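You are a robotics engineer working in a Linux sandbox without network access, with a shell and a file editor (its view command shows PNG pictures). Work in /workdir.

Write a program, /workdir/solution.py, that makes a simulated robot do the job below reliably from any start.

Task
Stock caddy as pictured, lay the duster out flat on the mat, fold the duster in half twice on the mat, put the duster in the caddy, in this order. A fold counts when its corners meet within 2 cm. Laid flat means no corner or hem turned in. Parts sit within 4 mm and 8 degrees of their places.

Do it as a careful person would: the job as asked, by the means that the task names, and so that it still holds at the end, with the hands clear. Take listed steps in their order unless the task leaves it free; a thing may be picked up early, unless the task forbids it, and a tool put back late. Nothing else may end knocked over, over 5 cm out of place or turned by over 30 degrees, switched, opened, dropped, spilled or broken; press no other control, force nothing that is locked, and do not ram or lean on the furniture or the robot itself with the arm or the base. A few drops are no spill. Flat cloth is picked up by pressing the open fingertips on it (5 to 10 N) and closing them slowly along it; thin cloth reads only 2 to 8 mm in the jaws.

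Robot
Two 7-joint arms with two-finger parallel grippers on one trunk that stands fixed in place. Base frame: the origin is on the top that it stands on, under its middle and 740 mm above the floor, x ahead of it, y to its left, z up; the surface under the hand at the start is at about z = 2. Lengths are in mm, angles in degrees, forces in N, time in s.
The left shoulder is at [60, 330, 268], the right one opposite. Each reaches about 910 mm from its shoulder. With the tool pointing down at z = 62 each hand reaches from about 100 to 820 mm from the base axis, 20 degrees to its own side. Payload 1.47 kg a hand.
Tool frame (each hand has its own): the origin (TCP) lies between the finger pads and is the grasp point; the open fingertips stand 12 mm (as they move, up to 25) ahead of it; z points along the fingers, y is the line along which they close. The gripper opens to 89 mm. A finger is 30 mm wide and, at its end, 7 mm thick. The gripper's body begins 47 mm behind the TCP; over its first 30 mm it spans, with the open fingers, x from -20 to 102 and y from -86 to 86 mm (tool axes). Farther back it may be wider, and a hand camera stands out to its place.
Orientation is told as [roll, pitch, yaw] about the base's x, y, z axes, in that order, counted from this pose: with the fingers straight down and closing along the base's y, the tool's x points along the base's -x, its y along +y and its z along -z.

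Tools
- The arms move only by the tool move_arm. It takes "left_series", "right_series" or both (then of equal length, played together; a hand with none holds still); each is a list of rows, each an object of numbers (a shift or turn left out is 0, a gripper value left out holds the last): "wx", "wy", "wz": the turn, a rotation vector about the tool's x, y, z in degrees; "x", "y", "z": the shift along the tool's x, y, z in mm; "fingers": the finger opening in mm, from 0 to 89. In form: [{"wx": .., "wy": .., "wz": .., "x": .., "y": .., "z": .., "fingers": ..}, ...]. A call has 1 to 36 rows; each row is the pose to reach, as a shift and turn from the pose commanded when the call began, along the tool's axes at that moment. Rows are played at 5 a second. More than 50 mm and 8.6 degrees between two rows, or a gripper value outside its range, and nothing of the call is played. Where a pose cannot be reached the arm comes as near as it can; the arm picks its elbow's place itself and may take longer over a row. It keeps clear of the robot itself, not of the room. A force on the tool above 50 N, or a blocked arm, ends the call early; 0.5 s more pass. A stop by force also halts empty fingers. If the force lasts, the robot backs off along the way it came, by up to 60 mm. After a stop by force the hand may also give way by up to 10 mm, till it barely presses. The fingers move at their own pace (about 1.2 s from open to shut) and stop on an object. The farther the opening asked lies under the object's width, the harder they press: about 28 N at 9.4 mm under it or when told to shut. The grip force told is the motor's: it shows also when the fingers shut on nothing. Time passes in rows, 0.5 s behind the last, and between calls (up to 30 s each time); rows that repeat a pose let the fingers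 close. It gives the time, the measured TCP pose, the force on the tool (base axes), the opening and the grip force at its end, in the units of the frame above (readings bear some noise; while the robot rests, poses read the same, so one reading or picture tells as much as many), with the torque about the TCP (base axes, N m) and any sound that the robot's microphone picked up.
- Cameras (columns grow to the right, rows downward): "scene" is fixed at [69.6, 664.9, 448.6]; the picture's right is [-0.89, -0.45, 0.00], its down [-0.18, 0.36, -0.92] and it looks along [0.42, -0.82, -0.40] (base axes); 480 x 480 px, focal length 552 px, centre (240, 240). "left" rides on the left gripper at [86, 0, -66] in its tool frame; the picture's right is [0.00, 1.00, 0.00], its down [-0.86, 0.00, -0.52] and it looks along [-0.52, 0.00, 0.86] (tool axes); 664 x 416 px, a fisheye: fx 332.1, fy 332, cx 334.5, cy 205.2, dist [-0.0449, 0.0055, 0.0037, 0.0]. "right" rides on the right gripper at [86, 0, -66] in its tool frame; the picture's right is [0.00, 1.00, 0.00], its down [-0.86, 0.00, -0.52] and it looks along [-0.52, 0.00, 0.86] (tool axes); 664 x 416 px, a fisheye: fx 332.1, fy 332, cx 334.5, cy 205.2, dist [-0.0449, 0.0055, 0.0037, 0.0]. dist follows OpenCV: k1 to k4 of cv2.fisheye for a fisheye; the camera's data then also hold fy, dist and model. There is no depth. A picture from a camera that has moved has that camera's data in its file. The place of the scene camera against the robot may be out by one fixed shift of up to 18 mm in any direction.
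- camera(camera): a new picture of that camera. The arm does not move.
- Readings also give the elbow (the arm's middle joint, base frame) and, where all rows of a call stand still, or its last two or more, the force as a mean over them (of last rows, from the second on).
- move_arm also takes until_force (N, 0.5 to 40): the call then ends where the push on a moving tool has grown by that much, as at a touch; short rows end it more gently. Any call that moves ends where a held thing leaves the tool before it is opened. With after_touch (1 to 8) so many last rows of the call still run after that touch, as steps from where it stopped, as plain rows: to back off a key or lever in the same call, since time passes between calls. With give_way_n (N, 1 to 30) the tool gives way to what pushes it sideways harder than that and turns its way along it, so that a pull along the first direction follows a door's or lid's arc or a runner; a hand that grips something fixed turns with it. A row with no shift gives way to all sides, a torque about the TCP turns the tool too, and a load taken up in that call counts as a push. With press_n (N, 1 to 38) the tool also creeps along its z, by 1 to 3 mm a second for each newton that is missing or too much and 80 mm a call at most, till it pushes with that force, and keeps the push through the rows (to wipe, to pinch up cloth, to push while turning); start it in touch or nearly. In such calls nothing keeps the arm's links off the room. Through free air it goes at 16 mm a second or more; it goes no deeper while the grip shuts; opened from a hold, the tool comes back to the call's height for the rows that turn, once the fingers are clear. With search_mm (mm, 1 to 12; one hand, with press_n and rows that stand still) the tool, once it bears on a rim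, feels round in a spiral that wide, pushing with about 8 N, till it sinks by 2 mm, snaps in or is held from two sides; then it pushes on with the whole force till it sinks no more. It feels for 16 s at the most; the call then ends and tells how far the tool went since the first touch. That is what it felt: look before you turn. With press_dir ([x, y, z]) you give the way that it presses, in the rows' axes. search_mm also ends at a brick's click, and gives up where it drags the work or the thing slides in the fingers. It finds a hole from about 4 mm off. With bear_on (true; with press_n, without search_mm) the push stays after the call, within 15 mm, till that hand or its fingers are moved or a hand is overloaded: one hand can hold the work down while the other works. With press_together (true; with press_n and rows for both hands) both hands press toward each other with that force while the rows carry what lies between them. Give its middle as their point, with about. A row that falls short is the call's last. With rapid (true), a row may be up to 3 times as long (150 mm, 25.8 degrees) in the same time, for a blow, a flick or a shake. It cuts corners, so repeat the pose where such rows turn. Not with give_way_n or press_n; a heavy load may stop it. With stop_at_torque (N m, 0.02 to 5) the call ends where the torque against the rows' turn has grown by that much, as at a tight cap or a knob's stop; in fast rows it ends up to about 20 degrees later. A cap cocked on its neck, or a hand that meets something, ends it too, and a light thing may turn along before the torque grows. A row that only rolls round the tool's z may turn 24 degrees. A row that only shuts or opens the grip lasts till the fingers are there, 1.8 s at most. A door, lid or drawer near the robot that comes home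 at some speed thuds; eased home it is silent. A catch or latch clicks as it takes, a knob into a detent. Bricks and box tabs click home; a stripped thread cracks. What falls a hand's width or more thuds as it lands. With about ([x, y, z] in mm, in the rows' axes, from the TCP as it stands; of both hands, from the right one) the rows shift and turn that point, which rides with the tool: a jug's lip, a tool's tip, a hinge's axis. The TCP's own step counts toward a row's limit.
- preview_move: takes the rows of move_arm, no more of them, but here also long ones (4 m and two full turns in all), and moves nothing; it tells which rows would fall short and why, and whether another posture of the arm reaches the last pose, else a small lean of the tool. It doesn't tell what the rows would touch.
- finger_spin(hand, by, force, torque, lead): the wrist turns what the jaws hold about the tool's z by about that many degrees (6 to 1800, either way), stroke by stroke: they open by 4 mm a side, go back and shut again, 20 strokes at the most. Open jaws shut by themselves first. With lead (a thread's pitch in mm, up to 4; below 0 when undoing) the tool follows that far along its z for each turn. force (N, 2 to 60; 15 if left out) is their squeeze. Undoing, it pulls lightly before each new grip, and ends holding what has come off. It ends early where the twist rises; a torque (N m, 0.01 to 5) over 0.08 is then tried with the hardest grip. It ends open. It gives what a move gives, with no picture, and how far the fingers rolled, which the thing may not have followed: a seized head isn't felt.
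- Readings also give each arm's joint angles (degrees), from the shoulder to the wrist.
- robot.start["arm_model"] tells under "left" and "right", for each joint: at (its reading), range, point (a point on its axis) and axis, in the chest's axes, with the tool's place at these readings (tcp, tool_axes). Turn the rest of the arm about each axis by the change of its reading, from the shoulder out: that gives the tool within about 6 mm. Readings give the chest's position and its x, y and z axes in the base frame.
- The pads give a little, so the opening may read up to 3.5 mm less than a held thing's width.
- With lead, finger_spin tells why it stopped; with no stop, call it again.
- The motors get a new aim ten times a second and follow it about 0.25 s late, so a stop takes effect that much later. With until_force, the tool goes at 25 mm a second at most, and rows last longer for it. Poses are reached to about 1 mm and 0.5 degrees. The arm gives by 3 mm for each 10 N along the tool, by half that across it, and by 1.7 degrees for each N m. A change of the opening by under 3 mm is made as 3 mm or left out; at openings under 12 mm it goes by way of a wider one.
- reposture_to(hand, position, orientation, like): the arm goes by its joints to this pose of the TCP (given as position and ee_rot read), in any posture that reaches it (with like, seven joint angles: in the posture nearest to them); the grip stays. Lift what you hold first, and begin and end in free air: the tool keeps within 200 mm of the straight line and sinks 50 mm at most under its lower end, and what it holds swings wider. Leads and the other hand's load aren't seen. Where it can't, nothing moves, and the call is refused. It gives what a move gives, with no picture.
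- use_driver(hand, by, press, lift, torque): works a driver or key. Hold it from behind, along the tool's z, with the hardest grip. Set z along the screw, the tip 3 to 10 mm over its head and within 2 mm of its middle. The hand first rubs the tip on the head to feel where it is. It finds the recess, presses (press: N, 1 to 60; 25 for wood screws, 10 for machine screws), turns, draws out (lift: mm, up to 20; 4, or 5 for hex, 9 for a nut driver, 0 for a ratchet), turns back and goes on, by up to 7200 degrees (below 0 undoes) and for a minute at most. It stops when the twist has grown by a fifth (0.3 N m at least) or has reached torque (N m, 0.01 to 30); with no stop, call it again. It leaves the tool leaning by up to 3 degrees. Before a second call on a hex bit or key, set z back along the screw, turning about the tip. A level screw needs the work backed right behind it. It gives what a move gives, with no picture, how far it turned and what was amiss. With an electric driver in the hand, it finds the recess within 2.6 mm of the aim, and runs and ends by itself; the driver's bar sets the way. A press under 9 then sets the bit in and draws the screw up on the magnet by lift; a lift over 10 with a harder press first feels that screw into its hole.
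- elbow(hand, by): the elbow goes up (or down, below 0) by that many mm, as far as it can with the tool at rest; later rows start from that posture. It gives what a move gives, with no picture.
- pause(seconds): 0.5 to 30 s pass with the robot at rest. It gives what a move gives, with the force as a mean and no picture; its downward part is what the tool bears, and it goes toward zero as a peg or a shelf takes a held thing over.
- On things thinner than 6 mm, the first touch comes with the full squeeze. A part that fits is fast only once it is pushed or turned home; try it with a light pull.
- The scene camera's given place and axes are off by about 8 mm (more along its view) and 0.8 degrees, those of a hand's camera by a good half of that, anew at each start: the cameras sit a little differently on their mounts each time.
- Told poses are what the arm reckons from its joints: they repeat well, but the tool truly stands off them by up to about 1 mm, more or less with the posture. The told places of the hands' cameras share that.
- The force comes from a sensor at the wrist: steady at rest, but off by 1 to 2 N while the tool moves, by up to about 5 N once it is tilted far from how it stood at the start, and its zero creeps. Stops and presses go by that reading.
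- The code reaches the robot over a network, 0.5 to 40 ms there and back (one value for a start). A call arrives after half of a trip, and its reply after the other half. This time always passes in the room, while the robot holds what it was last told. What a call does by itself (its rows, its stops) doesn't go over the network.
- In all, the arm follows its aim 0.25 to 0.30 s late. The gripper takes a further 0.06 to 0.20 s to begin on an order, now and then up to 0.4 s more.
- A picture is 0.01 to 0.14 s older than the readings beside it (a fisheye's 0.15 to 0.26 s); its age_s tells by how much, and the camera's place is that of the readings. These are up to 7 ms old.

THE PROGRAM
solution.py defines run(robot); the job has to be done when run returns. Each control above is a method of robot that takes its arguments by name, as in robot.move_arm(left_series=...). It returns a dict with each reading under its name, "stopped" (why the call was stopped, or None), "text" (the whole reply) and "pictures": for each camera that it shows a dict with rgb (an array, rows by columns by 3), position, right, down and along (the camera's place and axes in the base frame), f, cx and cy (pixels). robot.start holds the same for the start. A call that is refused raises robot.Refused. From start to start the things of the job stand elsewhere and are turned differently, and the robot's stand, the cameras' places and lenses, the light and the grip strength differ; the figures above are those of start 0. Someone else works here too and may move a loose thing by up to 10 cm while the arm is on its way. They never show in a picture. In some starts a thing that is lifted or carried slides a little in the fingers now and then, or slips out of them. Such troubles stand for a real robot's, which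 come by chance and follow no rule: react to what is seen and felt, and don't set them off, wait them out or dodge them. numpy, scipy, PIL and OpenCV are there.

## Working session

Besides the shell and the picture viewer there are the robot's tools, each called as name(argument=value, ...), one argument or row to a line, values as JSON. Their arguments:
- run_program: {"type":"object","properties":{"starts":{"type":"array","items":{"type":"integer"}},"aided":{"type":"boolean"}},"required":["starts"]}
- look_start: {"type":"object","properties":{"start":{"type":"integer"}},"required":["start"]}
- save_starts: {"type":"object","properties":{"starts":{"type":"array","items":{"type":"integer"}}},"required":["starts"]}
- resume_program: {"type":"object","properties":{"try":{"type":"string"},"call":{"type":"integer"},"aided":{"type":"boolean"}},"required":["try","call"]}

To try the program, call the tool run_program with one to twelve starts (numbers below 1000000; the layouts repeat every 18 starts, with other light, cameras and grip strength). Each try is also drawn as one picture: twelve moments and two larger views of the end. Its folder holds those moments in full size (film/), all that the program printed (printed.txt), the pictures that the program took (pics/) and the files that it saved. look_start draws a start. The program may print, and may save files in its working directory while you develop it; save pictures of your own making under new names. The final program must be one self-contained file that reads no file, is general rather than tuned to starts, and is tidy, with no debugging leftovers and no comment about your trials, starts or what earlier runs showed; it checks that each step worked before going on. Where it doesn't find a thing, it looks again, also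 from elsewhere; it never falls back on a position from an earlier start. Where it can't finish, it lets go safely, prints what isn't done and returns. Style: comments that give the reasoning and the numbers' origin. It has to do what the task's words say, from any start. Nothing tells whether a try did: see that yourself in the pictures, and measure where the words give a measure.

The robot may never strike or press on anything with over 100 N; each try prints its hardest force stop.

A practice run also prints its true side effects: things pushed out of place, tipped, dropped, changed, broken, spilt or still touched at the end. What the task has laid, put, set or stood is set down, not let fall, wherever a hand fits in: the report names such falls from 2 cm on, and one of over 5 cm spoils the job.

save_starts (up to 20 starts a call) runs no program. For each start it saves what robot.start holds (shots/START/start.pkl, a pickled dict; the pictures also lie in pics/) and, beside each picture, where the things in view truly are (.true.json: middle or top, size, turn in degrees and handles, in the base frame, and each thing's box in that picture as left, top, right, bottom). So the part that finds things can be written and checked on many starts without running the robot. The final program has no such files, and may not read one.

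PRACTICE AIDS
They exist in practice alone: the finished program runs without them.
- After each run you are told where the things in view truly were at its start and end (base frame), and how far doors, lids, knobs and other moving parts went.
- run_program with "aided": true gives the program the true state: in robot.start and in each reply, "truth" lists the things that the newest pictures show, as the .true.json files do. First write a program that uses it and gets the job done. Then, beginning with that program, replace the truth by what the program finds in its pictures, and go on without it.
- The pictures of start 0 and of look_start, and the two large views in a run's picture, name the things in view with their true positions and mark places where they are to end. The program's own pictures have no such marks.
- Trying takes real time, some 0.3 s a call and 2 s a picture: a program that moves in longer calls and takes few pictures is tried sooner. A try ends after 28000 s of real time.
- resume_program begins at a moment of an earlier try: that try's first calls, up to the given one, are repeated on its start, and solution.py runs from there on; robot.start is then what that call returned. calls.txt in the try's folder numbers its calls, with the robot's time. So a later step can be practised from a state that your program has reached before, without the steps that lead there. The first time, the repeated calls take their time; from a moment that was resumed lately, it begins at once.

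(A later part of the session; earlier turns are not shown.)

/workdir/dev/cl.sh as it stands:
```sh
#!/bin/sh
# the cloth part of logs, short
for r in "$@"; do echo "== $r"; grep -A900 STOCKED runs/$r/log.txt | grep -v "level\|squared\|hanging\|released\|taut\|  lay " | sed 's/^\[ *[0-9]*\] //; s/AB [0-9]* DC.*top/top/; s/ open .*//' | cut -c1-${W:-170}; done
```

run_program(
  starts=[1,2,3,5,6,7,8,9,10,11,12,13],
  aided=true,
)

```text
start 1: the program ran to its end; ended at 790 s after 354 calls; force stops 0; side effects: none; picture: runs/059_start1/film.png
truly, at the start (base frame, mm): screen spray middle [513.0, 117.0, 58.0], turned -50.0 degrees; swab tube middle [437.0, 57.0, 45.0], turned -144.0 degrees; air blower middle [530.0, 0.0, 54.0], turned -174.0 degrees; keyboard brush middle [448.0, 274.0, 48.0], turned -112.0 degrees; putty pot middle [414.0, -9.0, 30.0], turned -168.0 degrees; duster middle [224.0, 112.0, 17.0], its own corners [[336.0, 105.0, 1.0], [279.0, 57.0, 5.0], [128.0, 122.0, 2.0], [194.0, 207.0, 10.0]], 27% lying open; mat top [347.0, -250.0, 2.0], turned -90.0 degrees; caddy top [288.0, -575.0, 4.0], turned -90.0 degrees; leaflet middle [641.0, -255.0, 133.0], turned -91.0 degrees; caddy middle [317.0, -575.0, 15.0], turned -90.0 degrees
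truly, at the end (base frame, mm): screen spray middle [415.0, -485.0, 62.0], turned -90.0 degrees; swab tube middle [415.0, -529.0, 49.0], turned -163.0 degrees; air blower middle [415.0, -578.0, 58.0], turned -173.0 degrees; keyboard brush middle [414.0, -626.0, 52.0], turned -142.0 degrees; putty pot middle [415.0, -668.0, 34.0], turned 162.0 degrees; duster middle [292.0, -580.0, 12.0], its own corners [[226.0, -514.0, 7.0], [240.0, -507.0, 13.0], [221.0, -525.0, 8.0], [237.0, -518.0, 5.0]], 25% lying open; mat top [347.0, -250.0, 2.0], turned -90.0 degrees; caddy top [288.0, -575.0, 4.0], turned -90.0 degrees; red t-shirt middle [348.0, 487.0, 30.0], its own corners (two of the hem, then the upper outer ends) [[313.0, 498.0, 2.0], [323.0, 556.0, 2.0], [304.0, 519.0, 23.0], [383.0, 487.0, 2.0]], the middle of its top edge [381.0, 551.0, 2.0], 21% lying open; caddy middle [317.0, -575.0, 15.0], turned -90.0 degrees; leaflet middle [641.0, -255.0, 133.0], turned -91.0 degrees

start 2: the program ran to its end; ended at 1019 s after 455 calls; force stops 0; side effects: none; picture: runs/059_start2/film.png
truly, at the start (base frame, mm): screen spray middle [302.0, 315.0, 58.0], turned -14.0 degrees; swab tube middle [376.0, 29.0, 45.0], turned -26.0 degrees; air blower middle [520.0, 182.0, 54.0], turned -3.0 degrees; keyboard brush middle [458.0, 77.0, 48.0], turned -132.0 degrees; putty pot middle [393.0, 108.0, 30.0], turned -130.0 degrees; duster middle [209.0, 108.0, 17.0], its own corners [[311.0, 153.0, 11.0], [273.0, 82.0, 23.0], [110.0, 74.0, 1.0], [196.0, 190.0, 1.0]], 25% lying open; mat top [297.0, -200.0, 2.0], turned -90.0 degrees; caddy top [238.0, -525.0, 4.0], turned -90.0 degrees; leaflet middle [587.0, -209.0, 133.0], turned -89.0 degrees
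truly, at the end (base frame, mm): screen spray middle [363.0, -435.0, 62.0], turned -45.0 degrees; swab tube middle [364.0, -478.0, 49.0], turned -61.0 degrees; air blower middle [364.0, -528.0, 58.0], turned -33.0 degrees; keyboard brush middle [364.0, -577.0, 52.0], turned -152.0 degrees; putty pot middle [363.0, -616.0, 34.0], turned -156.0 degrees; duster middle [233.0, -528.0, 14.0], its own corners [[166.0, -469.0, 5.0], [181.0, -480.0, 5.0], [166.0, -476.0, 7.0], [175.0, -459.0, 5.0]], 25% lying open; mat top [297.0, -200.0, 2.0], turned -90.0 degrees; caddy top [238.0, -525.0, 4.0], turned -90.0 degrees; red t-shirt middle [298.0, 537.0, 30.0], its own corners (two of the hem, then the upper outer ends) [[263.0, 548.0, 2.0], [273.0, 606.0, 2.0], [254.0, 569.0, 23.0], [333.0, 537.0, 2.0]], the middle of its top edge [331.0, 601.0, 2.0], 21% lying open; caddy middle [267.0, -525.0, 15.0], turned -90.0 degrees; leaflet middle [587.0, -209.0, 133.0], turned -89.0 degrees

start 3: the program ran to its end; ended at 753 s after 361 calls; force stops 0; side effects: none; picture: runs/059_start3/film.png
truly, at the start (base frame, mm): screen spray middle [316.0, 107.0, 58.0], turned 93.0 degrees; swab tube middle [219.0, 12.0, 45.0], turned 12.0 degrees; air blower middle [447.0, 208.0, 54.0], turned 157.0 degrees; keyboard brush middle [273.0, 51.0, 48.0], turned 146.0 degrees; putty pot middle [423.0, 44.0, 30.0], turned -61.0 degrees; duster middle [155.0, 106.0, 19.0], its own corners [[242.0, 178.0, 14.0], [228.0, 104.0, 1.0], [74.0, 55.0, 1.0], [88.0, 169.0, 1.0]], 25% lying open; mat top [297.0, -200.0, 2.0], turned -90.0 degrees; caddy top [238.0, -525.0, 4.0], turned -90.0 degrees; leaflet middle [591.0, -241.0, 133.0], turned -88.0 degrees; caddy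 middle [267.0, -525.0, 15.0], turned -90.0 degrees
truly, at the end (base frame, mm): screen spray middle [365.0, -436.0, 62.0], turned 54.0 degrees; swab tube middle [365.0, -478.0, 49.0], turned -68.0 degrees; air blower middle [364.0, -528.0, 58.0], turned 127.0 degrees; keyboard brush middle [365.0, -576.0, 52.0], turned 117.0 degrees; putty pot middle [365.0, -617.0, 34.0], turned -91.0 degrees; duster middle [244.0, -524.0, 14.0], its own corners [[202.0, -446.0, 10.0], [199.0, -457.0, 5.0], [213.0, -479.0, 8.0], [198.0, -454.0, 11.0]], 24% lying open; mat top [297.0, -200.0, 2.0], turned -90.0 degrees; caddy top [238.0, -525.0, 4.0], turned -90.0 degrees; red t-shirt middle [298.0, 537.0, 30.0], its own corners (two of the hem, then the upper outer ends) [[263.0, 548.0, 2.0], [273.0, 606.0, 2.0], [254.0, 569.0, 23.0], [333.0, 537.0, 2.0]], the middle of its top edge [331.0, 601.0, 2.0], 21% lying open; caddy middle [267.0, -525.0, 15.0], turned -90.0 degrees; leaflet middle [591.0, -241.0, 133.0], turned -88.0 degrees

start 5: the program ran to its end; ended at 1592 s after 716 calls; force stops 0; side effects: none; picture: runs/059_start5/film.png
truly, at the start (base frame, mm): screen spray middle [312.0, -22.0, 58.0], turned 38.0 degrees; swab tube middle [454.0, -39.0, 45.0], turned -116.0 degrees; air blower middle [446.0, 91.0, 54.0], turned -1.0 degrees; keyboard brush middle [609.0, 34.0, 48.0], turned -100.0 degrees; putty pot middle [508.0, 129.0, 30.0], turned 136.0 degrees; duster middle [162.0, 76.0, 20.0], its own corners [[237.0, 144.0, 1.0], [235.0, 60.0, 25.0], [74.0, 38.0, 2.0], [86.0, 127.0, 4.0]], 24% lying open; mat top [347.0, -250.0, 2.0], turned -90.0 degrees; caddy top [288.0, -575.0, 4.0], turned -90.0 degrees; leaflet middle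 [638.0, -245.0, 133.0], turned -91.0 degrees; caddy middle [317.0, -575.0, 15.0], turned -90.0 degrees
truly, at the end (base frame, mm): screen spray middle [415.0, -485.0, 62.0], turned 8.0 degrees; swab tube middle [415.0, -528.0, 49.0], turned -176.0 degrees; air blower middle [416.0, -578.0, 58.0], turned -29.0 degrees; keyboard brush middle [416.0, -626.0, 52.0], turned 81.0 degrees; putty pot middle [415.0, -667.0, 34.0], turned 106.0 degrees; duster middle [293.0, -583.0, 12.0], its own corners [[237.0, -529.0, 8.0], [237.0, -517.0, 11.0], [227.0, -519.0, 21.0], [252.0, -506.0, 10.0]], 26% lying open; mat top [347.0, -250.0, 2.0], turned -90.0 degrees; caddy top [288.0, -575.0, 4.0], turned -90.0 degrees; red t-shirt middle [348.0, 487.0, 30.0], its own corners (two of the hem, then the upper outer ends) [[313.0, 498.0, 2.0], [323.0, 556.0, 2.0], [304.0, 519.0, 23.0], [383.0, 487.0, 2.0]], the middle of its top edge [381.0, 551.0, 2.0], 21% lying open; caddy middle [317.0, -575.0, 15.0], turned -90.0 degrees; leaflet middle [638.0, -245.0, 133.0], turned -91.0 degrees
Trying again: the middle line could not be pinched up

start 6: the program ran to its end; ended at 1456 s after 655 calls; force stops 0; side effects: none; picture: runs/059_start6/film.png
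truly, at the start (base frame, mm): screen spray middle [401.0, -3.0, 58.0], turned 98.0 degrees; swab tube middle [452.0, 10.0, 45.0], turned 14.0 degrees; air blower middle [569.0, -4.0, 54.0], turned 6.0 degrees; keyboard brush middle [457.0, 133.0, 48.0], turned -34.0 degrees; putty pot middle [410.0, 142.0, 30.0], turned -1.0 degrees; duster middle [216.0, 86.0, 15.0], its own corners [[316.0, 124.0, 1.0], [269.0, 53.0, 9.0], [122.0, 28.0, 1.0], [140.0, 141.0, 4.0]], 25% lying open; mat top [347.0, -250.0, 2.0], turned -90.0 degrees; caddy top [288.0, -575.0, 4.0], turned -90.0 degrees; leaflet middle [637.0, -309.0, 133.0], turned -90.0 degrees
truly, at the end (base frame, mm): screen spray middle [414.0, -486.0, 62.0], turned 27.0 degrees; swab tube middle [414.0, -529.0, 49.0], turned -12.0 degrees; air blower middle [415.0, -578.0, 58.0], turned -66.0 degrees; keyboard brush middle [414.0, -625.0, 52.0], turned -97.0 degrees; putty pot middle [414.0, -667.0, 34.0], turned -31.0 degrees; duster middle [342.0, -30.0, 4.0], its own corners [[483.0, -140.0, 4.0], [210.0, -159.0, 3.0], [209.0, 98.0, 12.0], [479.0, 98.0, 1.0]], 88% lying open; mat top [347.0, -250.0, 2.0], turned -90.0 degrees; caddy top [288.0, -575.0, 4.0], turned -90.0 degrees; leaflet middle [637.0, -309.0, 133.0], turned -90.0 degrees
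Trying again: the right hand did not arrive: stopped in row 20 (right hand): the held thing left the tool; the commanded pose is now the measured one

start 7: the program ran to its end; ended at 2122 s after 924 calls; force stops 0; side effects: none; picture: runs/059_start7/film.png
truly, at the start (base frame, mm): screen spray middle [451.0, 214.0, 58.0], turned 72.0 degrees; swab tube middle [540.0, 110.0, 45.0], turned -105.0 degrees; air blower middle [470.0, 146.0, 54.0], turned -159.0 degrees; keyboard brush middle [340.0, 80.0, 48.0], turned -101.0 degrees; putty pot middle [552.0, 161.0, 30.0], turned 98.0 degrees; duster middle [253.0, 138.0, 20.0], its own corners [[342.0, 182.0, 5.0], [339.0, 108.0, 11.0], [184.0, 137.0, 2.0], [229.0, 216.0, 1.0]], 23% lying open; mat top [347.0, -150.0, 2.0], turned -90.0 degrees; caddy top [288.0, -475.0, 4.0], turned -90.0 degrees; leaflet middle [640.0, -164.0, 133.0], turned -89.0 degrees
truly, at the end (base frame, mm): screen spray middle [415.0, -385.0, 62.0], turned 43.0 degrees; swab tube middle [415.0, -428.0, 49.0], turned -115.0 degrees; air blower middle [415.0, -477.0, 58.0], turned 171.0 degrees; keyboard brush middle [415.0, -526.0, 52.0], turned -131.0 degrees; putty pot middle [415.0, -568.0, 34.0], turned 68.0 degrees; duster middle [339.0, 21.0, 4.0], its own corners [[206.0, -101.0, 8.0], [203.0, 151.0, 2.0], [479.0, 149.0, 1.0], [461.0, -88.0, 2.0]], 91% lying open; mat top [347.0, -150.0, 2.0], turned -90.0 degrees; caddy top [288.0, -475.0, 4.0], turned -90.0 degrees; leaflet middle [640.0, -164.0, 133.0], turned -89.0 degrees; caddy middle [317.0, -475.0, 15.0], turned -90.0 degrees
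Trying again: the middle line could not be pinched up

start 8: the program ran to its end; ended at 586 s after 273 calls; force stops 0; side effects: duster is still touched; picture: runs/059_start8/film.png
truly, at the start (base frame, mm): screen spray middle [401.0, -34.0, 58.0], turned -29.0 degrees; swab tube middle [242.0, -8.0, 45.0], turned 78.0 degrees; air blower middle [375.0, 93.0, 54.0], turned 99.0 degrees; keyboard brush middle [462.0, 99.0, 48.0], turned 77.0 degrees; putty pot middle [582.0, 49.0, 30.0], turned -84.0 degrees; duster middle [148.0, 68.0, 19.0], its own corners [[236.0, 132.0, 19.0], [211.0, 48.0, 18.0], [78.0, 25.0, 1.0], [62.0, 120.0, 6.0]], 23% lying open; mat top [297.0, -250.0, 2.0], turned -90.0 degrees; caddy top [238.0, -575.0, 4.0], turned -90.0 degrees; leaflet middle [594.0, -267.0, 133.0], turned -91.0 degrees; caddy middle [267.0, -575.0, 15.0], turned -90.0 degrees
truly, at the end (base frame, mm): screen spray middle [364.0, -486.0, 62.0], turned -59.0 degrees; swab tube middle [365.0, -529.0, 49.0], turned 46.0 degrees; air blower middle [364.0, -579.0, 58.0], turned 59.0 degrees; keyboard brush middle [364.0, -627.0, 52.0], turned 46.0 degrees; putty pot middle [364.0, -668.0, 34.0], turned 127.0 degrees; duster middle [193.0, 233.0, 178.0], its own corners [[192.0, 266.0, 332.0], [195.0, 289.0, 109.0], [187.0, 261.0, 3.0], [234.0, 203.0, 120.0]], 12% lying open; mat top [297.0, -250.0, 2.0], turned -90.0 degrees; caddy top [238.0, -575.0, 4.0], turned -90.0 degrees; red t-shirt middle [298.0, 487.0, 30.0], its own corners (two of the hem, then the upper outer ends) [[263.0, 498.0, 2.0], [273.0, 556.0, 2.0], [254.0, 519.0, 23.0], [333.0, 487.0, 2.0]], the middle of its top edge [332.0, 550.0, 2.0], 21% lying open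; leaflet middle [594.0, -267.0, 133.0], turned -91.0 degrees
Trying again: the duster slipped out

start 9: the program ran to its end; ended at 1221 s after 549 calls; force stops 0; side effects: none; picture: runs/059_start9/film.png
truly, at the start (base frame, mm): screen spray middle [289.0, 102.0, 58.0], turned -68.0 degrees; swab tube middle [301.0, 206.0, 45.0], turned 130.0 degrees; air blower middle [363.0, 276.0, 54.0], turned -91.0 degrees; keyboard brush middle [255.0, 13.0, 48.0], turned -136.0 degrees; putty pot middle [492.0, 124.0, 30.0], turned -142.0 degrees; duster middle [98.0, 125.0, 17.0], its own corners [[162.0, 186.0, 1.0], [172.0, 107.0, 19.0], [18.0, 69.0, 2.0], [10.0, 177.0, 1.0]], 25% lying open; mat top [247.0, -200.0, 2.0], turned -90.0 degrees; caddy top [188.0, -525.0, 4.0], turned -90.0 degrees; leaflet middle [546.0, -220.0, 133.0], turned -90.0 degrees; caddy middle [217.0, -525.0, 15.0], turned -90.0 degrees
truly, at the end (base frame, mm): screen spray middle [315.0, -435.0, 62.0], turned -98.0 degrees; swab tube middle [315.0, -479.0, 49.0], turned 40.0 degrees; duster middle [354.0, 134.0, 3.0], its own corners [[481.0, 277.0, 1.0], [469.0, 32.0, 5.0], [244.0, -3.0, 1.0], [228.0, 258.0, 1.0]], 89% lying open; mat top [247.0, -200.0, 2.0], turned -90.0 degrees; red t-shirt middle [248.0, 537.0, 30.0], its own corners (two of the hem, then the upper outer ends) [[213.0, 548.0, 2.0], [223.0, 606.0, 2.0], [204.0, 569.0, 23.0], [283.0, 537.0, 2.0]], the middle of its top edge [281.0, 601.0, 2.0], 21% lying open; leaflet middle [526.0, -318.0, 133.0], turned -89.0 degrees
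Trying again: left and right hand did not arrive: stopped in row 3 (left hand): the held thing left the tool; the commanded pose is now the measured one

start 10: the program ran to its end; ended at 854 s after 393 calls; force stops 0; side effects: none; picture: runs/059_start10/film.png
truly, at the start (base frame, mm): screen spray middle [440.0, 222.0, 58.0], turned 171.0 degrees; swab tube middle [491.0, 236.0, 45.0], turned 89.0 degrees; air blower middle [453.0, 57.0, 54.0], turned 25.0 degrees; keyboard brush middle [504.0, 168.0, 48.0], turned -175.0 degrees; putty pot middle [555.0, 177.0, 30.0], turned -74.0 degrees; duster middle [242.0, 170.0, 16.0], its own corners [[346.0, 208.0, 1.0], [307.0, 142.0, 22.0], [138.0, 115.0, 1.0], [195.0, 248.0, 1.0]], 26% lying open; mat top [347.0, -150.0, 2.0], turned -90.0 degrees; caddy top [288.0, -475.0, 4.0], turned -90.0 degrees; leaflet middle [646.0, -170.0, 133.0], turned -90.0 degrees
truly, at the end (base frame, mm): screen spray middle [415.0, -385.0, 62.0], turned 100.0 degrees; swab tube middle [415.0, -428.0, 49.0], turned 59.0 degrees; air blower middle [415.0, -478.0, 58.0], turned -12.0 degrees; keyboard brush middle [414.0, -526.0, 52.0], turned 69.0 degrees; putty pot middle [415.0, -567.0, 34.0], turned -104.0 degrees; duster middle [285.0, -479.0, 9.0], its own corners [[220.0, -417.0, 5.0], [210.0, -437.0, 10.0], [223.0, -409.0, 7.0], [221.0, -412.0, 6.0]], 27% lying open; mat top [347.0, -150.0, 2.0], turned -90.0 degrees; caddy top [288.0, -475.0, 4.0], turned -90.0 degrees; caddy middle [317.0, -475.0, 15.0], turned -90.0 degrees; red t-shirt middle [348.0, 587.0, 30.0], its own corners (two of the hem, then the upper outer ends) [[313.0, 598.0, 2.0], [323.0, 656.0, 2.0], [304.0, 619.0,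 23.0], [383.0, 587.0, 2.0]], the middle of its top edge [381.0, 651.0, 2.0], 21% lying open; black plug middle [339.0, -779.0, 6.0], turned -90.0 degrees
Trying again: the right hand did not arrive: stopped in row 10 (right hand): the held thing left the tool; the commanded pose is now the measured one

start 11: the program ran to its end; ended at 240 s after 137 calls; force stops 0; side effects: none; picture: runs/059_start11/film.png
truly, at the start (base frame, mm): screen spray middle [361.0, 156.0, 58.0], turned 170.0 degrees; swab tube middle [501.0, 218.0, 45.0], turned -132.0 degrees; air blower middle [475.0, 103.0, 54.0], turned -172.0 degrees; keyboard brush middle [462.0, 329.0, 48.0], turned 70.0 degrees; putty pot middle [610.0, 136.0, 30.0], turned -42.0 degrees; duster middle [212.0, 166.0, 19.0], its own corners [[318.0, 201.0, 17.0], [274.0, 137.0, 19.0], [102.0, 106.0, 1.0], [194.0, 235.0, 1.0]], 24% lying open; mat top [347.0, -150.0, 2.0], turned -90.0 degrees; caddy top [288.0, -475.0, 4.0], turned -90.0 degrees; leaflet middle [637.0, -175.0, 133.0], turned -89.0 degrees; red t-shirt middle [348.0, 587.0, 30.0], its own corners (two of the hem, then the upper outer ends) [[313.0, 598.0, 2.0], [323.0, 656.0, 2.0], [304.0, 619.0, 23.0], [383.0, 587.0, 2.0]], the middle of its top edge [381.0, 651.0, 2.0], 21% lying open
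truly, at the end (base frame, mm): screen spray middle [415.0, -385.0, 62.0], turned 102.0 degrees; swab tube middle [414.0, -430.0, 49.0], turned -156.0 degrees; air blower middle [415.0, -479.0, 58.0], turned 18.0 degrees; keyboard brush middle [462.0, 329.0, 48.0], turned 70.0 degrees; putty pot middle [415.0, -567.0, 34.0], turned -77.0 degrees; duster middle [212.0, 166.0, 19.0], its own corners [[318.0, 201.0, 17.0], [274.0, 137.0, 19.0], [102.0, 106.0, 1.0], [194.0, 235.0, 1.0]], 24% lying open; mat top [347.0, -150.0, 2.0], turned -90.0 degrees; caddy top [288.0, -475.0, 4.0], turned -90.0 degrees; caddy middle [317.0, -475.0, 15.0], turned -90.0 degrees; black plug middle [339.0, -779.0, 6.0], turned -90.0 degrees; black video lead middle [264.0, -825.0, 3.0]; black plug middle [339.0, -871.0, 6.0], turned -90.0 degrees
Taking the others first: no hand can get at the keyboard brush
Taking the others first: no hand can get at the keyboard brush
Taking the others first: no hand can get at the keyboard brush

start 12: the program ran to its end; ended at 4254 s after 1809 calls; force stops 0; side effects: none; picture: runs/059_start12/film.png
truly, at the start (base frame, mm): screen spray middle [446.0, 98.0, 58.0], turned -31.0 degrees; swab tube middle [473.0, 200.0, 45.0], turned -138.0 degrees; air blower middle [414.0, -28.0, 54.0], turned 70.0 degrees; keyboard brush middle [556.0, 242.0, 48.0], turned -138.0 degrees; putty pot middle [601.0, 94.0, 30.0], turned -13.0 degrees; duster middle [218.0, 18.0, 17.0], its own corners [[323.0, 52.0, 10.0], [284.0, -11.0, 20.0], [124.0, -20.0, 1.0], [199.0, 70.0, 8.0]], 23% lying open; mat top [347.0, -250.0, 2.0], turned -90.0 degrees; caddy top [288.0, -575.0, 4.0], turned -90.0 degrees; leaflet middle [646.0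, -287.0, 133.0], turned -90.0 degrees; caddy middle [317.0, -575.0, 15.0], turned -90.0 degrees
truly, at the end (base frame, mm): screen spray middle [415.0, -486.0, 62.0], turned -61.0 degrees; swab tube middle [414.0, -528.0, 49.0], turned -168.0 degrees; air blower middle [415.0, -577.0, 58.0], turned 40.0 degrees; keyboard brush middle [415.0, -627.0, 52.0], turned -168.0 degrees; putty pot middle [414.0, -668.0, 34.0], turned -43.0 degrees; duster middle [344.0, -156.0, 5.0], its own corners [[207.0, -222.0, 4.0], [209.0, -220.0, 2.0], [484.0, -219.0, 2.0], [475.0, -219.0, 12.0]], 52% lying open; mat top [347.0, -250.0, 2.0], turned -90.0 degrees; caddy top [288.0, -575.0, 4.0], turned -90.0 degrees; caddy middle [317.0, -575.0, 15.0], turned -90.0 degrees; leaflet middle [646.0, -287.0, 133.0], turned -90.0 degrees
Trying again: the duster slipped out
Trying again: there is no room to lay the duster down

start 13: the program ran to its end; ended at 1372 s after 650 calls; force stops 0; side effects: none; picture: runs/059_start13/film.png
truly, at the start (base frame, mm): screen spray middle [345.0, -16.0, 58.0], turned 110.0 degrees; swab tube middle [438.0, 96.0, 45.0], turned -79.0 degrees; air blower middle [413.0, -50.0, 54.0], turned -97.0 degrees; keyboard brush middle [628.0, 64.0, 48.0], turned -94.0 degrees; putty pot middle [513.0, -37.0, 30.0], turned -97.0 degrees; duster middle [220.0, 88.0, 18.0], its own corners [[310.0, 153.0, 20.0], [288.0, 84.0, 19.0], [145.0, 25.0, 1.0], [180.0, 157.0, 1.0]], 23% lying open; mat top [347.0, -250.0, 2.0], turned -90.0 degrees; caddy top [288.0, -575.0, 4.0], turned -90.0 degrees; leaflet middle [646.0, -270.0, 133.0], turned -90.0 degrees; caddy middle [317.0, -575.0, 15.0], turned -90.0 degrees
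truly, at the end (base frame, mm): screen spray middle [414.0, -486.0, 62.0], turned 81.0 degrees; swab tube middle [415.0, -528.0, 49.0], turned -109.0 degrees; air blower middle [414.0, -579.0, 58.0], turned -127.0 degrees; keyboard brush middle [414.0, -627.0, 52.0], turned -124.0 degrees; putty pot middle [415.0, -667.0, 34.0], turned 153.0 degrees; duster middle [452.0, 120.0, 5.0], its own corners [[516.0, -12.0, 8.0], [388.0, -17.0, 1.0], [382.0, 251.0, 3.0], [523.0, 252.0, 16.0]], 66% lying open; mat top [347.0, -250.0, 2.0], turned -90.0 degrees; caddy top [288.0, -575.0, 4.0], turned -90.0 degrees; leaflet middle [646.0, -270.0, 133.0], turned -90.0 degrees; red t-shirt middle [348.0, 487.0, 30.0], its own corners (two of the hem, then the upper outer ends) [[313.0, 498.0, 2.0], [323.0, 556.0, 2.0], [304.0, 519.0, 23.0], [383.0, 487.0, 2.0]], the middle of its top edge [381.0, 551.0, 2.0], 21% lying open
Trying again: the right hand did not arrive: stopped in row 6 (right hand): the held thing left the tool; the commanded pose is now the measured one
Trying again: the putty pot is not where it seems to be
Trying again: the putty pot is not where it seems to be
Trying again: the putty pot is not where it seems to be
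Trying again: the putty pot is not where it seems to be
Trying again: the putty pot is not where it seems to be
Trying again: the putty pot is not where it seems to be
Trying again: the putty pot is not where it seems to be
```

```bash
cd /workdir; for s in 1 2 3 5 6 7 8 9 10 11 12 13; do echo "$s $(tail -1 runs/059_start$s/log.txt | cut -c1-100) $(grep -a '^\[' runs/059_start$s/log.txt | tail -1 | cut -c1-8) $(stat -c %y runs/059_start$s/log.txt | cut -c12-19)"; done; W=150 sh dev/cl.sh 059_start1 059_start3 059_start10 | grep -v "^   *False\|^   *True"
```

```text
1 [2238] DONE 787.8 [2238] D 06:22:50
2 [3076] DONE 1017.1 [3076] D 06:36:53
3 [2125] DONE 750.9 [2125] D 06:20:26
5 [4970] DONE 1589.7 [4970] D 07:08:20
6  [4680] C 07:03:00
7  [5246] C 07:13:04
8  [1771] C 06:15:07
9  [3357] C 06:40:58
10 [2665] DONE 851.7 [2665] D 06:29:25
11  [ 351] C 05:50:52
12  [11275]  08:52:55
13  [3555] C 06:44:50
== 059_start1
STOCKED 217.8
LOOK 0.26 t 229 [[336,105,1],[279,57,5],[128,122,2],[194,207,10]] top 52 0.27
TRAIL [{'left': ([293, 119, 28], 183)}, {'left': ([560, 70, 33], 180)}]
pinched [2.7] t 246 [[330,96,1],[284,60,1],[128,122,2],[193,207,10]] top 47 0.26
LOOK 0.33 t 264 [[602,53,1],[452,3,1],[324,59,1],[407,145,1]] top 51 0.35
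PAIR way 1 course 0 span 208 splay 8 {'left': ([556, 71], 187, 'A48'), 'right': ([374, 39], 181, 'C53')}
pinched [2.7, 3.1] t 295 [[597,64,5],[460,-1,2],[327,49,1],[409,144,1]] top 49 0.31
LOOK 0.30 t 326 [[475,298,12],[421,197,1],[473,-31,1],[427,78,4]] top 39 0.32
PAIR way -1 course 180 span 199 splay 0 {'left': ([447, 183], 287, 'D29'), 'right': ([496, -9], 267, 'C31')}
pinched [2.1, 2.1] t 352 [[450,292,14],[420,177,1],[485,-36,1],[416,88,4]] top 41 0.29
LOOK 0.90 t 383 [[525,223,1],[258,207,1],[274,-53,1],[514,-51,1]] top 21 0.92
STRETCH 2 [{'l': [277, 196], 'r': [285, -33]}, {'l': [230, 227], 'r': [221, -28]}]
slid None [array([-0.9,  0.2,  2.7]), array([-0.1, -1.2,  4.2])] t 402 [[518,227,1],[247,225,1],[246,-50,1],[512,-47,1]] top 11 0.98
LOOK 0.96 t 413 [[518,227,1],[247,225,1],[246,-50,1],[512,-47,1]] top 11 0.98
PAIR way -1 course -90 span 229 splay 0 {'left': ([271, 201], -267, 'D33'), 'right': ([268, -27], -267, 'C31')}
pinched [2.3, 2.3] t 449 [[507,226,1],[258,220,1],[257,-48,1],[500,-47,1]] top 17 0.9
LOOK 0.87 t 477 [[206,108,1],[196,-133,2],[466,-146,2],[480,87,1]] top 28 0.89
STRETCH 3 [{'l': [453, -130], 'r': [215, -123]}, {'l': [448, -204], 'r': [192, -185]}]
slid None [array([-0.5,  0.7,  0. ]), array([ 0.2, -0.3,  0.2])] t 503 [[186,87,1],[179,-186,2],[457,-178,2],[461,73,1]] top 17 0.98
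LOOK 0.96 t 515 [[186,87,1],[180,-184,2],[457,-179,2],[461,73,1]] top 16 0.97
DRAW [{'r': [338, -173]}, {'r': [368, -364]}]
slid None [array([-0.1,  1.8,  3.4])] t 533 [[209,-105,3],[211,-371,2],[488,-368,2],[482,-108,2]] top 15 0.96
LOOK 0.96 t 542 [[209,-105,3],[211,-372,2],[487,-369,2],[482,-108,2]] top 15 0.96
STRETCH 0 [{'l': [473, -124], 'r': [478, -351]}, {'l': [498, -107], 'r': [501, -363]}]
slid None [array([-1.9, -1.1,  3. ]), array([-0.9,  2.1,  2.8])] t 567 [[225,-108,3],[231,-375,2],[508,-383,2],[503,-100,2]] top 13 0.99
LOOK 0.98 t 578 [[225,-108,3],[232,-375,2],[509,-377,2],[502,-102,2]] top 13 0.99
FOLD (18, {'left': 180.0, 'right': 180.0}, 0, -1, (-4, 80), 20.0, 0) [{'l': ([363, -126, 28], 271), 'r': ([369, -355, 28], 271)}, {'l': ([456, -104, 3
pinched [2.3, 2.3] t 609 [[242,-106,3],[250,-378,2],[492,-380,2],[487,-103,2]] top 25 0.88
hung1 t 615 [[481,-283,26],[211,-281,27],[202,-280,31],[475,-288,29]] top 164 0.1
hung3 t 618 [[481,-284,26],[211,-282,27],[202,-281,31],[475,-286,29]] top 164 0.1
LOOK 0.49 t 633 [[480,-233,3],[208,-226,7],[202,-239,7],[477,-236,3]] top 15 0.5
  PACK 1 [1. 1.] 0.971
FOLD (7, {'left': 180.0, 'right': 0.0}, 90, 1, (40, 50), 20.0, 0) [{'l': ([339, -108, 28], 270), 'r': ([340, -233, 28], 90)}, {'l': ([452, -138, 34], 
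pinched [2.7, 8.8] t 667 [[465,-234,4],[223,-231,4],[222,-239,5],[458,-238,3]] top 21 0.46
pinched [6.3, 4.0] t 707 [[452,-236,3],[235,-237,4],[235,-241,5],[448,-238,4]] top 33 0.41
hung1 t 712 [[283,-265,38],[268,-257,42],[269,-264,47],[283,-266,42]] top 177 0.08
hung3 t 715 [[285,-265,38],[267,-257,42],[268,-264,47],[284,-266,42]] top 177 0.08
LOOK 0.25 t 730 [[334,-266,5],[333,-260,8],[334,-266,9],[343,-268,5]] top 20 0.27
  PACK 2 [1. 2.] 0.984
relocate [1.7  1.62 0.06]
STOW (180, -90, 15, 0, 0) [{'r': ([446, -197, 28], -269, array([0., 0.]))}, {'r': ([289, -500, 193], -359, array([15.,  0.]))}, {'r': ([290, -613, 45]
pinched [6.3] t 763 [[339,-263,5],[338,-257,11],[352,-265,8],[347,-266,4]] top 34 0.23
lifted t 767 [[445,-263,150],[432,-252,153],[442,-268,172],[456,-253,138]] top 291 0.08
hung t 776 [[225,-495,53],[237,-479,56],[222,-490,75],[238,-504,37]] top 193 0.08
down t 780 [[226,-514,8],[240,-507,13],[221,-525,8],[237,-518,5]] top 45 0.22
LOOK 0.24 t 788 [[226,-514,7],[240,-507,13],[221,-525,8],[237,-518,5]] top 37 0.25
  PACK 2 [-0.  5.] 0.928
DONE 787.8
== 059_start3
STOCKED 249.5
LOOK 0.24 t 259 [[242,178,14],[228,104,1],[74,55,1],[88,169,1]] top 59 0.25
TRAIL [{'right': ([201, 150, 28], 40)}, {'right': ([560, 70, 33], 0)}]
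pinched [8.0] t 283 [[241,188,1],[231,105,1],[73,54,1],[79,164,4]] top 53 0.25
LOOK 0.32 t 306 [[611,79,1],[515,1,1],[330,24,4],[398,160,2]] top 55 0.34
PAIR way -1 course 180 span 105 splay 16 {'left': ([405, 124], 239, 'B36'), 'right': ([363, 45], 67, 'C39')}
pinched [2.5, 2.1] t 339 [[610,78,7],[511,0,1],[343,28,13],[403,153,1]] top 51 0.31
LOOK 0.55 t 368 [[438,140,1],[563,108,5],[375,-88,6],[280,146,1]] top 38 0.57
PAIR way 1 course 0 span 217 splay 0 {'left': ([533, 99], 238, 'D31'), 'right': ([380, -54], 219, 'C34')}
pinched [2.5, 2.5] t 393 [[437,139,2],[556,112,1],[367,-77,4],[267,135,1]] top 37 0.54
LOOK 0.94 t 422 [[300,306,1],[564,304,3],[562,31,1],[302,33,1]] top 10 0.96
STRETCH 0 [{'l': [555, 287], 'r': [554, 47]}, {'l': [601, 299], 'r': [601, 43]}]
slid None [array([-1. , -2.7,  3.8]), array([-0.6,  1.7,  3. ])] t 444 [[332,309,1],[609,315,2],[609,32,1],[336,38,1]] top 9 0.99
LOOK 0.98 t 455 [[331,309,1],[604,318,2],[611,40,1],[340,38,1]] top 9 0.98
PAIR way -1 course -90 span 225 splay 0 {'left': ([356, 286], -270, 'A33'), 'right': ([361, 61], -264, 'B31')}
pinched [2.5, 2.1] t 490 [[343,308,1],[590,318,3],[598,40,1],[350,42,1]] top 18 0.91
LOOK 0.81 t 518 [[152,-155,3],[145,41,1],[424,48,4],[422,-155,2]] top 18 0.81
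STRETCH 3 [{'l': [169, -137], 'r': [406, -139]}, {'l': [162, -213], 'r': [418, -210]}]
slid None [array([-0.2, -0.3,  0.7]), array([-0.8,  0.2,  3.3])] t 551 [[150,-178,2],[144,40,1],[423,47,3],[426,-173,2]] top 8 0.88
LOOK 0.88 t 564 [[150,-178,2],[144,40,1],[423,47,3],[426,-173,2]] top 8 0.88
DRAW [{'l': [303, -172]}, {'l': [324, -311]}]
slid None [array([0.2, 1. , 3.2])] t 577 [[171,-312,2],[163,-39,2],[441,-33,2],[448,-306,2]] top 9 1.0
LOOK 0.99 t 583 [[171,-312,3],[163,-39,2],[441,-33,2],[447,-306,2]] top 8 1.0
FOLD (18, {'left': 180.0, 'right': 180.0}, 0, -1, (-4, 98), 20.0, 35) [{'l': ([303, -58, 28], 270), 'r': ([307, -289, 28], 270)}, {'l': ([408, -36, 34
pinched [2.5, 2.5] t 614 [[186,-312,2],[180,-39,2],[427,-33,2],[430,-309,2]] top 21 0.9
hung1 t 622 [[158,-213,24],[430,-213,25],[427,-214,30],[158,-224,28]] top 163 0.11
hung3 t 624 [[158,-213,24],[430,-215,25],[427,-216,30],[158,-223,28]] top 163 0.11
LOOK 0.49 t 639 [[155,-169,2],[432,-169,2],[428,-171,3],[153,-169,4]] top 10 0.52
  PACK 1 [-1. -2.] 0.992
FOLD (11, {'left': 180.0, 'right': 0.0}, 90, 1, (40, 50), 20.0, 0) [{'l': ([293, -45, 27], 269), 'r': ([292, -159, 28], 89)}, {'l': ([402, -93, 34], 2
pinched [5.5, 4.8] t 673 [[169,-168,2],[418,-159,2],[412,-161,4],[169,-168,4]] top 22 0.44
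hung1 t 679 [[219,-214,23],[238,-205,23],[237,-207,29],[219,-215,30]] top 165 0.08
hung3 t 682 [[220,-214,23],[239,-205,23],[238,-207,29],[220,-215,30]] top 165 0.08
LOOK 0.26 t 696 [[267,-214,2],[270,-204,3],[277,-207,2],[270,-216,4]] top 19 0.27
  PACK 2 [2. 9.] 0.955
relocate [ 2.64  1.61 -0.3 ]
STOW (180, -90, 15, 0, 0) [{'r': ([385, -147, 28], -269, array([0., 0.]))}, {'r': ([241, -449, 193], -360, array([15., -0.]))}, {'r': ([241, -562, 45]
pinched [3.6] t 726 [[278,-217,4],[280,-207,4],[288,-210,2],[290,-215,7]] top 36 0.23
lifted t 730 [[382,-204,150],[393,-201,151],[409,-192,149],[382,-205,167]] top 295 0.08
hung t 739 [[191,-433,52],[193,-446,53],[208,-461,47],[188,-432,70]] top 197 0.1
down t 742 [[200,-453,12],[200,-457,8],[213,-478,7],[199,-464,10]] top 49 0.2
LOOK 0.23 t 751 [[202,-446,10],[199,-457,5],[213,-479,8],[198,-454,11]] top 37 0.24
  PACK 2 [-5.  4.] 0.924
DONE 750.9
== 059_start10
STOCKED 283.4
LOOK 0.25 t 290 [[346,208,1],[307,142,22],[138,115,1],[195,248,1]] top 50 0.26
TRAIL [{'left': ([310, 202, 28], 203)}, {'left': ([560, 155, 33], 180)}]
pinched [6.1] t 315 [[347,201,1],[313,144,13],[137,114,1],[200,249,1]] top 45 0.26
LOOK 0.37 t 333 [[578,114,1],[556,80,1],[326,166,1],[386,255,3]] top 39 0.4
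PAIR way -1 course 180 span 189 splay 0 {'left': ([344, 140], 159, 'C31'), 'right': ([529, 101], 182, 'D34 A50')}
pinched [3.2, 6.1] t 366 [[579,116,1],[559,92,2],[324,149,2],[386,256,3]] top 37 0.36
LOOK 0.66 t 396 [[442,-138,2],[244,-118,2],[267,134,1],[447,135,3]] top 42 0.66
PAIR way 1 course 0 span 225 splay 0 {'left': ([426, 111], 272, 'B31'), 'right': ([420, -113], 82, 'A33')}
pinched [5.1, 2.4] t 430 [[432,-136,2],[244,-118,2],[265,134,1],[440,127,1]] top 42 0.66
LOOK 0.89 t 462 [[553,89,1],[306,76,2],[296,342,17],[544,343,1]] top 21 0.9
STRETCH 0 [{'l': [531, 326], 'r': [542, 103]}, {'l': [590, 355], 'r': [606, 99]}]
slid None [array([-0.7, -3.4,  3.2]), array([-0.9,  1.4,  2.9])] t 487 [[613,90,1],[342,91,3],[342,358,17],[603,371,2]] top 17 0.98
LOOK 0.95 t 499 [[612,93,1],[342,91,3],[343,358,17],[604,366,1]] top 17 0.97
PAIR way -1 course -90 span 225 splay 0 {'left': ([362, 337], -264, 'C28'), 'right': ([365, 112], -266, 'D31')}
pinched [2.4, 2.4] t 533 [[600,89,1],[353,92,1],[348,362,1],[594,361,1]] top 16 0.89
LOOK 0.86 t 563 [[479,143,1],[470,-103,2],[207,-103,5],[206,147,1]] top 25 0.87
STRETCH 3 [{'l': [454, -92], 'r': [222, -94]}, {'l': [467, -156], 'r': [211, -154]}]
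slid None [array([-2.9,  1.3,  3.3]), array([2.6, 0.9, 3. ])] t 593 [[490,106,1],[481,-168,4],[197,-158,2],[217,117,1]] top 8 0.98
LOOK 0.97 t 605 [[490,106,1],[480,-166,4],[204,-158,7],[216,116,1]] top 10 0.98
DRAW [{'l': [354, -146]}, {'l': [362, -265]}]
slid None [array([-0.2,  1. ,  2.7])] t 618 [[498,-7,2],[490,-278,4],[213,-271,6],[225,2,2]] top 9 0.98
LOOK 0.97 t 624 [[498,-7,2],[489,-278,4],[213,-271,7],[225,2,2]] top 9 0.98
FOLD (18, {'left': 180.0, 'right': 180.0}, 0, -1, (-4, 80), 20.0, 0) [{'l': ([360, -23, 28], 267), 'r': ([351, -254, 28], 267)}, {'l': ([459, -5, 34],
pinched [2.4, 2.4] t 657 [[484,-6,2],[473,-280,4],[229,-270,7],[241,1,2]] top 23 0.87
hung1 t 664 [[478,-176,31],[210,-192,29],[208,-177,25],[481,-174,27]] top 164 0.1
hung3 t 667 [[478,-177,31],[210,-192,29],[208,-177,25],[481,-175,27]] top 164 0.1
LOOK 0.48 t 681 [[481,-137,3],[207,-139,8],[206,-137,2],[482,-135,2]] top 12 0.52
  PACK 1 [-1. -2.] 0.982
FOLD (7, {'left': 180.0, 'right': 0.0}, 90, 1, (40, 50), 20.0, 0) [{'l': ([341, -9, 28], 270), 'r': ([342, -131, 28], 90)}, {'l': ([454, -40, 34], 270
pinched [4.5, 4.8] t 716 [[465,-138,3],[223,-136,8],[216,-133,2],[475,-130,2]] top 20 0.47
pinched [6.7] t 741 [[448,-149,2],[239,-147,9],[230,-145,2],[452,-145,2]] top 30 0.43
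pinched [6.4] t 765 [[463,-139,3],[239,-146,5],[223,-141,2],[464,-137,2]] top 23 0.44
hung1 t 770 [[297,-167,29],[271,-176,43],[272,-165,24],[286,-163,23]] top 165 0.08
hung3 t 773 [[297,-167,29],[271,-176,43],[273,-165,24],[286,-163,23]] top 165 0.08
LOOK 0.26 t 789 [[341,-175,2],[339,-180,10],[325,-171,2],[333,-174,4]] top 23 0.26
  PACK 2 [2. 9.] 0.947
relocate [ 1.76  1.16 -0.13]
STOW (0, -90, 15, -8, 0) [{'r': ([446, -105, 28], -89, array([0., 0.]))}, {'r': ([283, -400, 193], -180, array([15., -0.]))}, {'r': ([283, -513, 45], 
pinched [8.0] t 828 [[344,-174,2],[353,-177,8],[330,-168,2],[335,-172,4]] top 31 0.24
lifted t 832 [[464,-169,144],[441,-178,174],[444,-168,144],[458,-169,143]] top 291 0.08
hung t 840 [[220,-409,46],[212,-381,80],[221,-383,47],[221,-401,45]] top 194 0.09
down t 844 [[220,-417,5],[210,-436,10],[223,-409,7],[221,-412,6]] top 45 0.24
LOOK 0.26 t 852 [[220,-417,5],[210,-437,10],[223,-409,7],[221,-412,6]] top 28 0.27
  PACK 2 [7. 7.] 0.933
DONE 851.7
```

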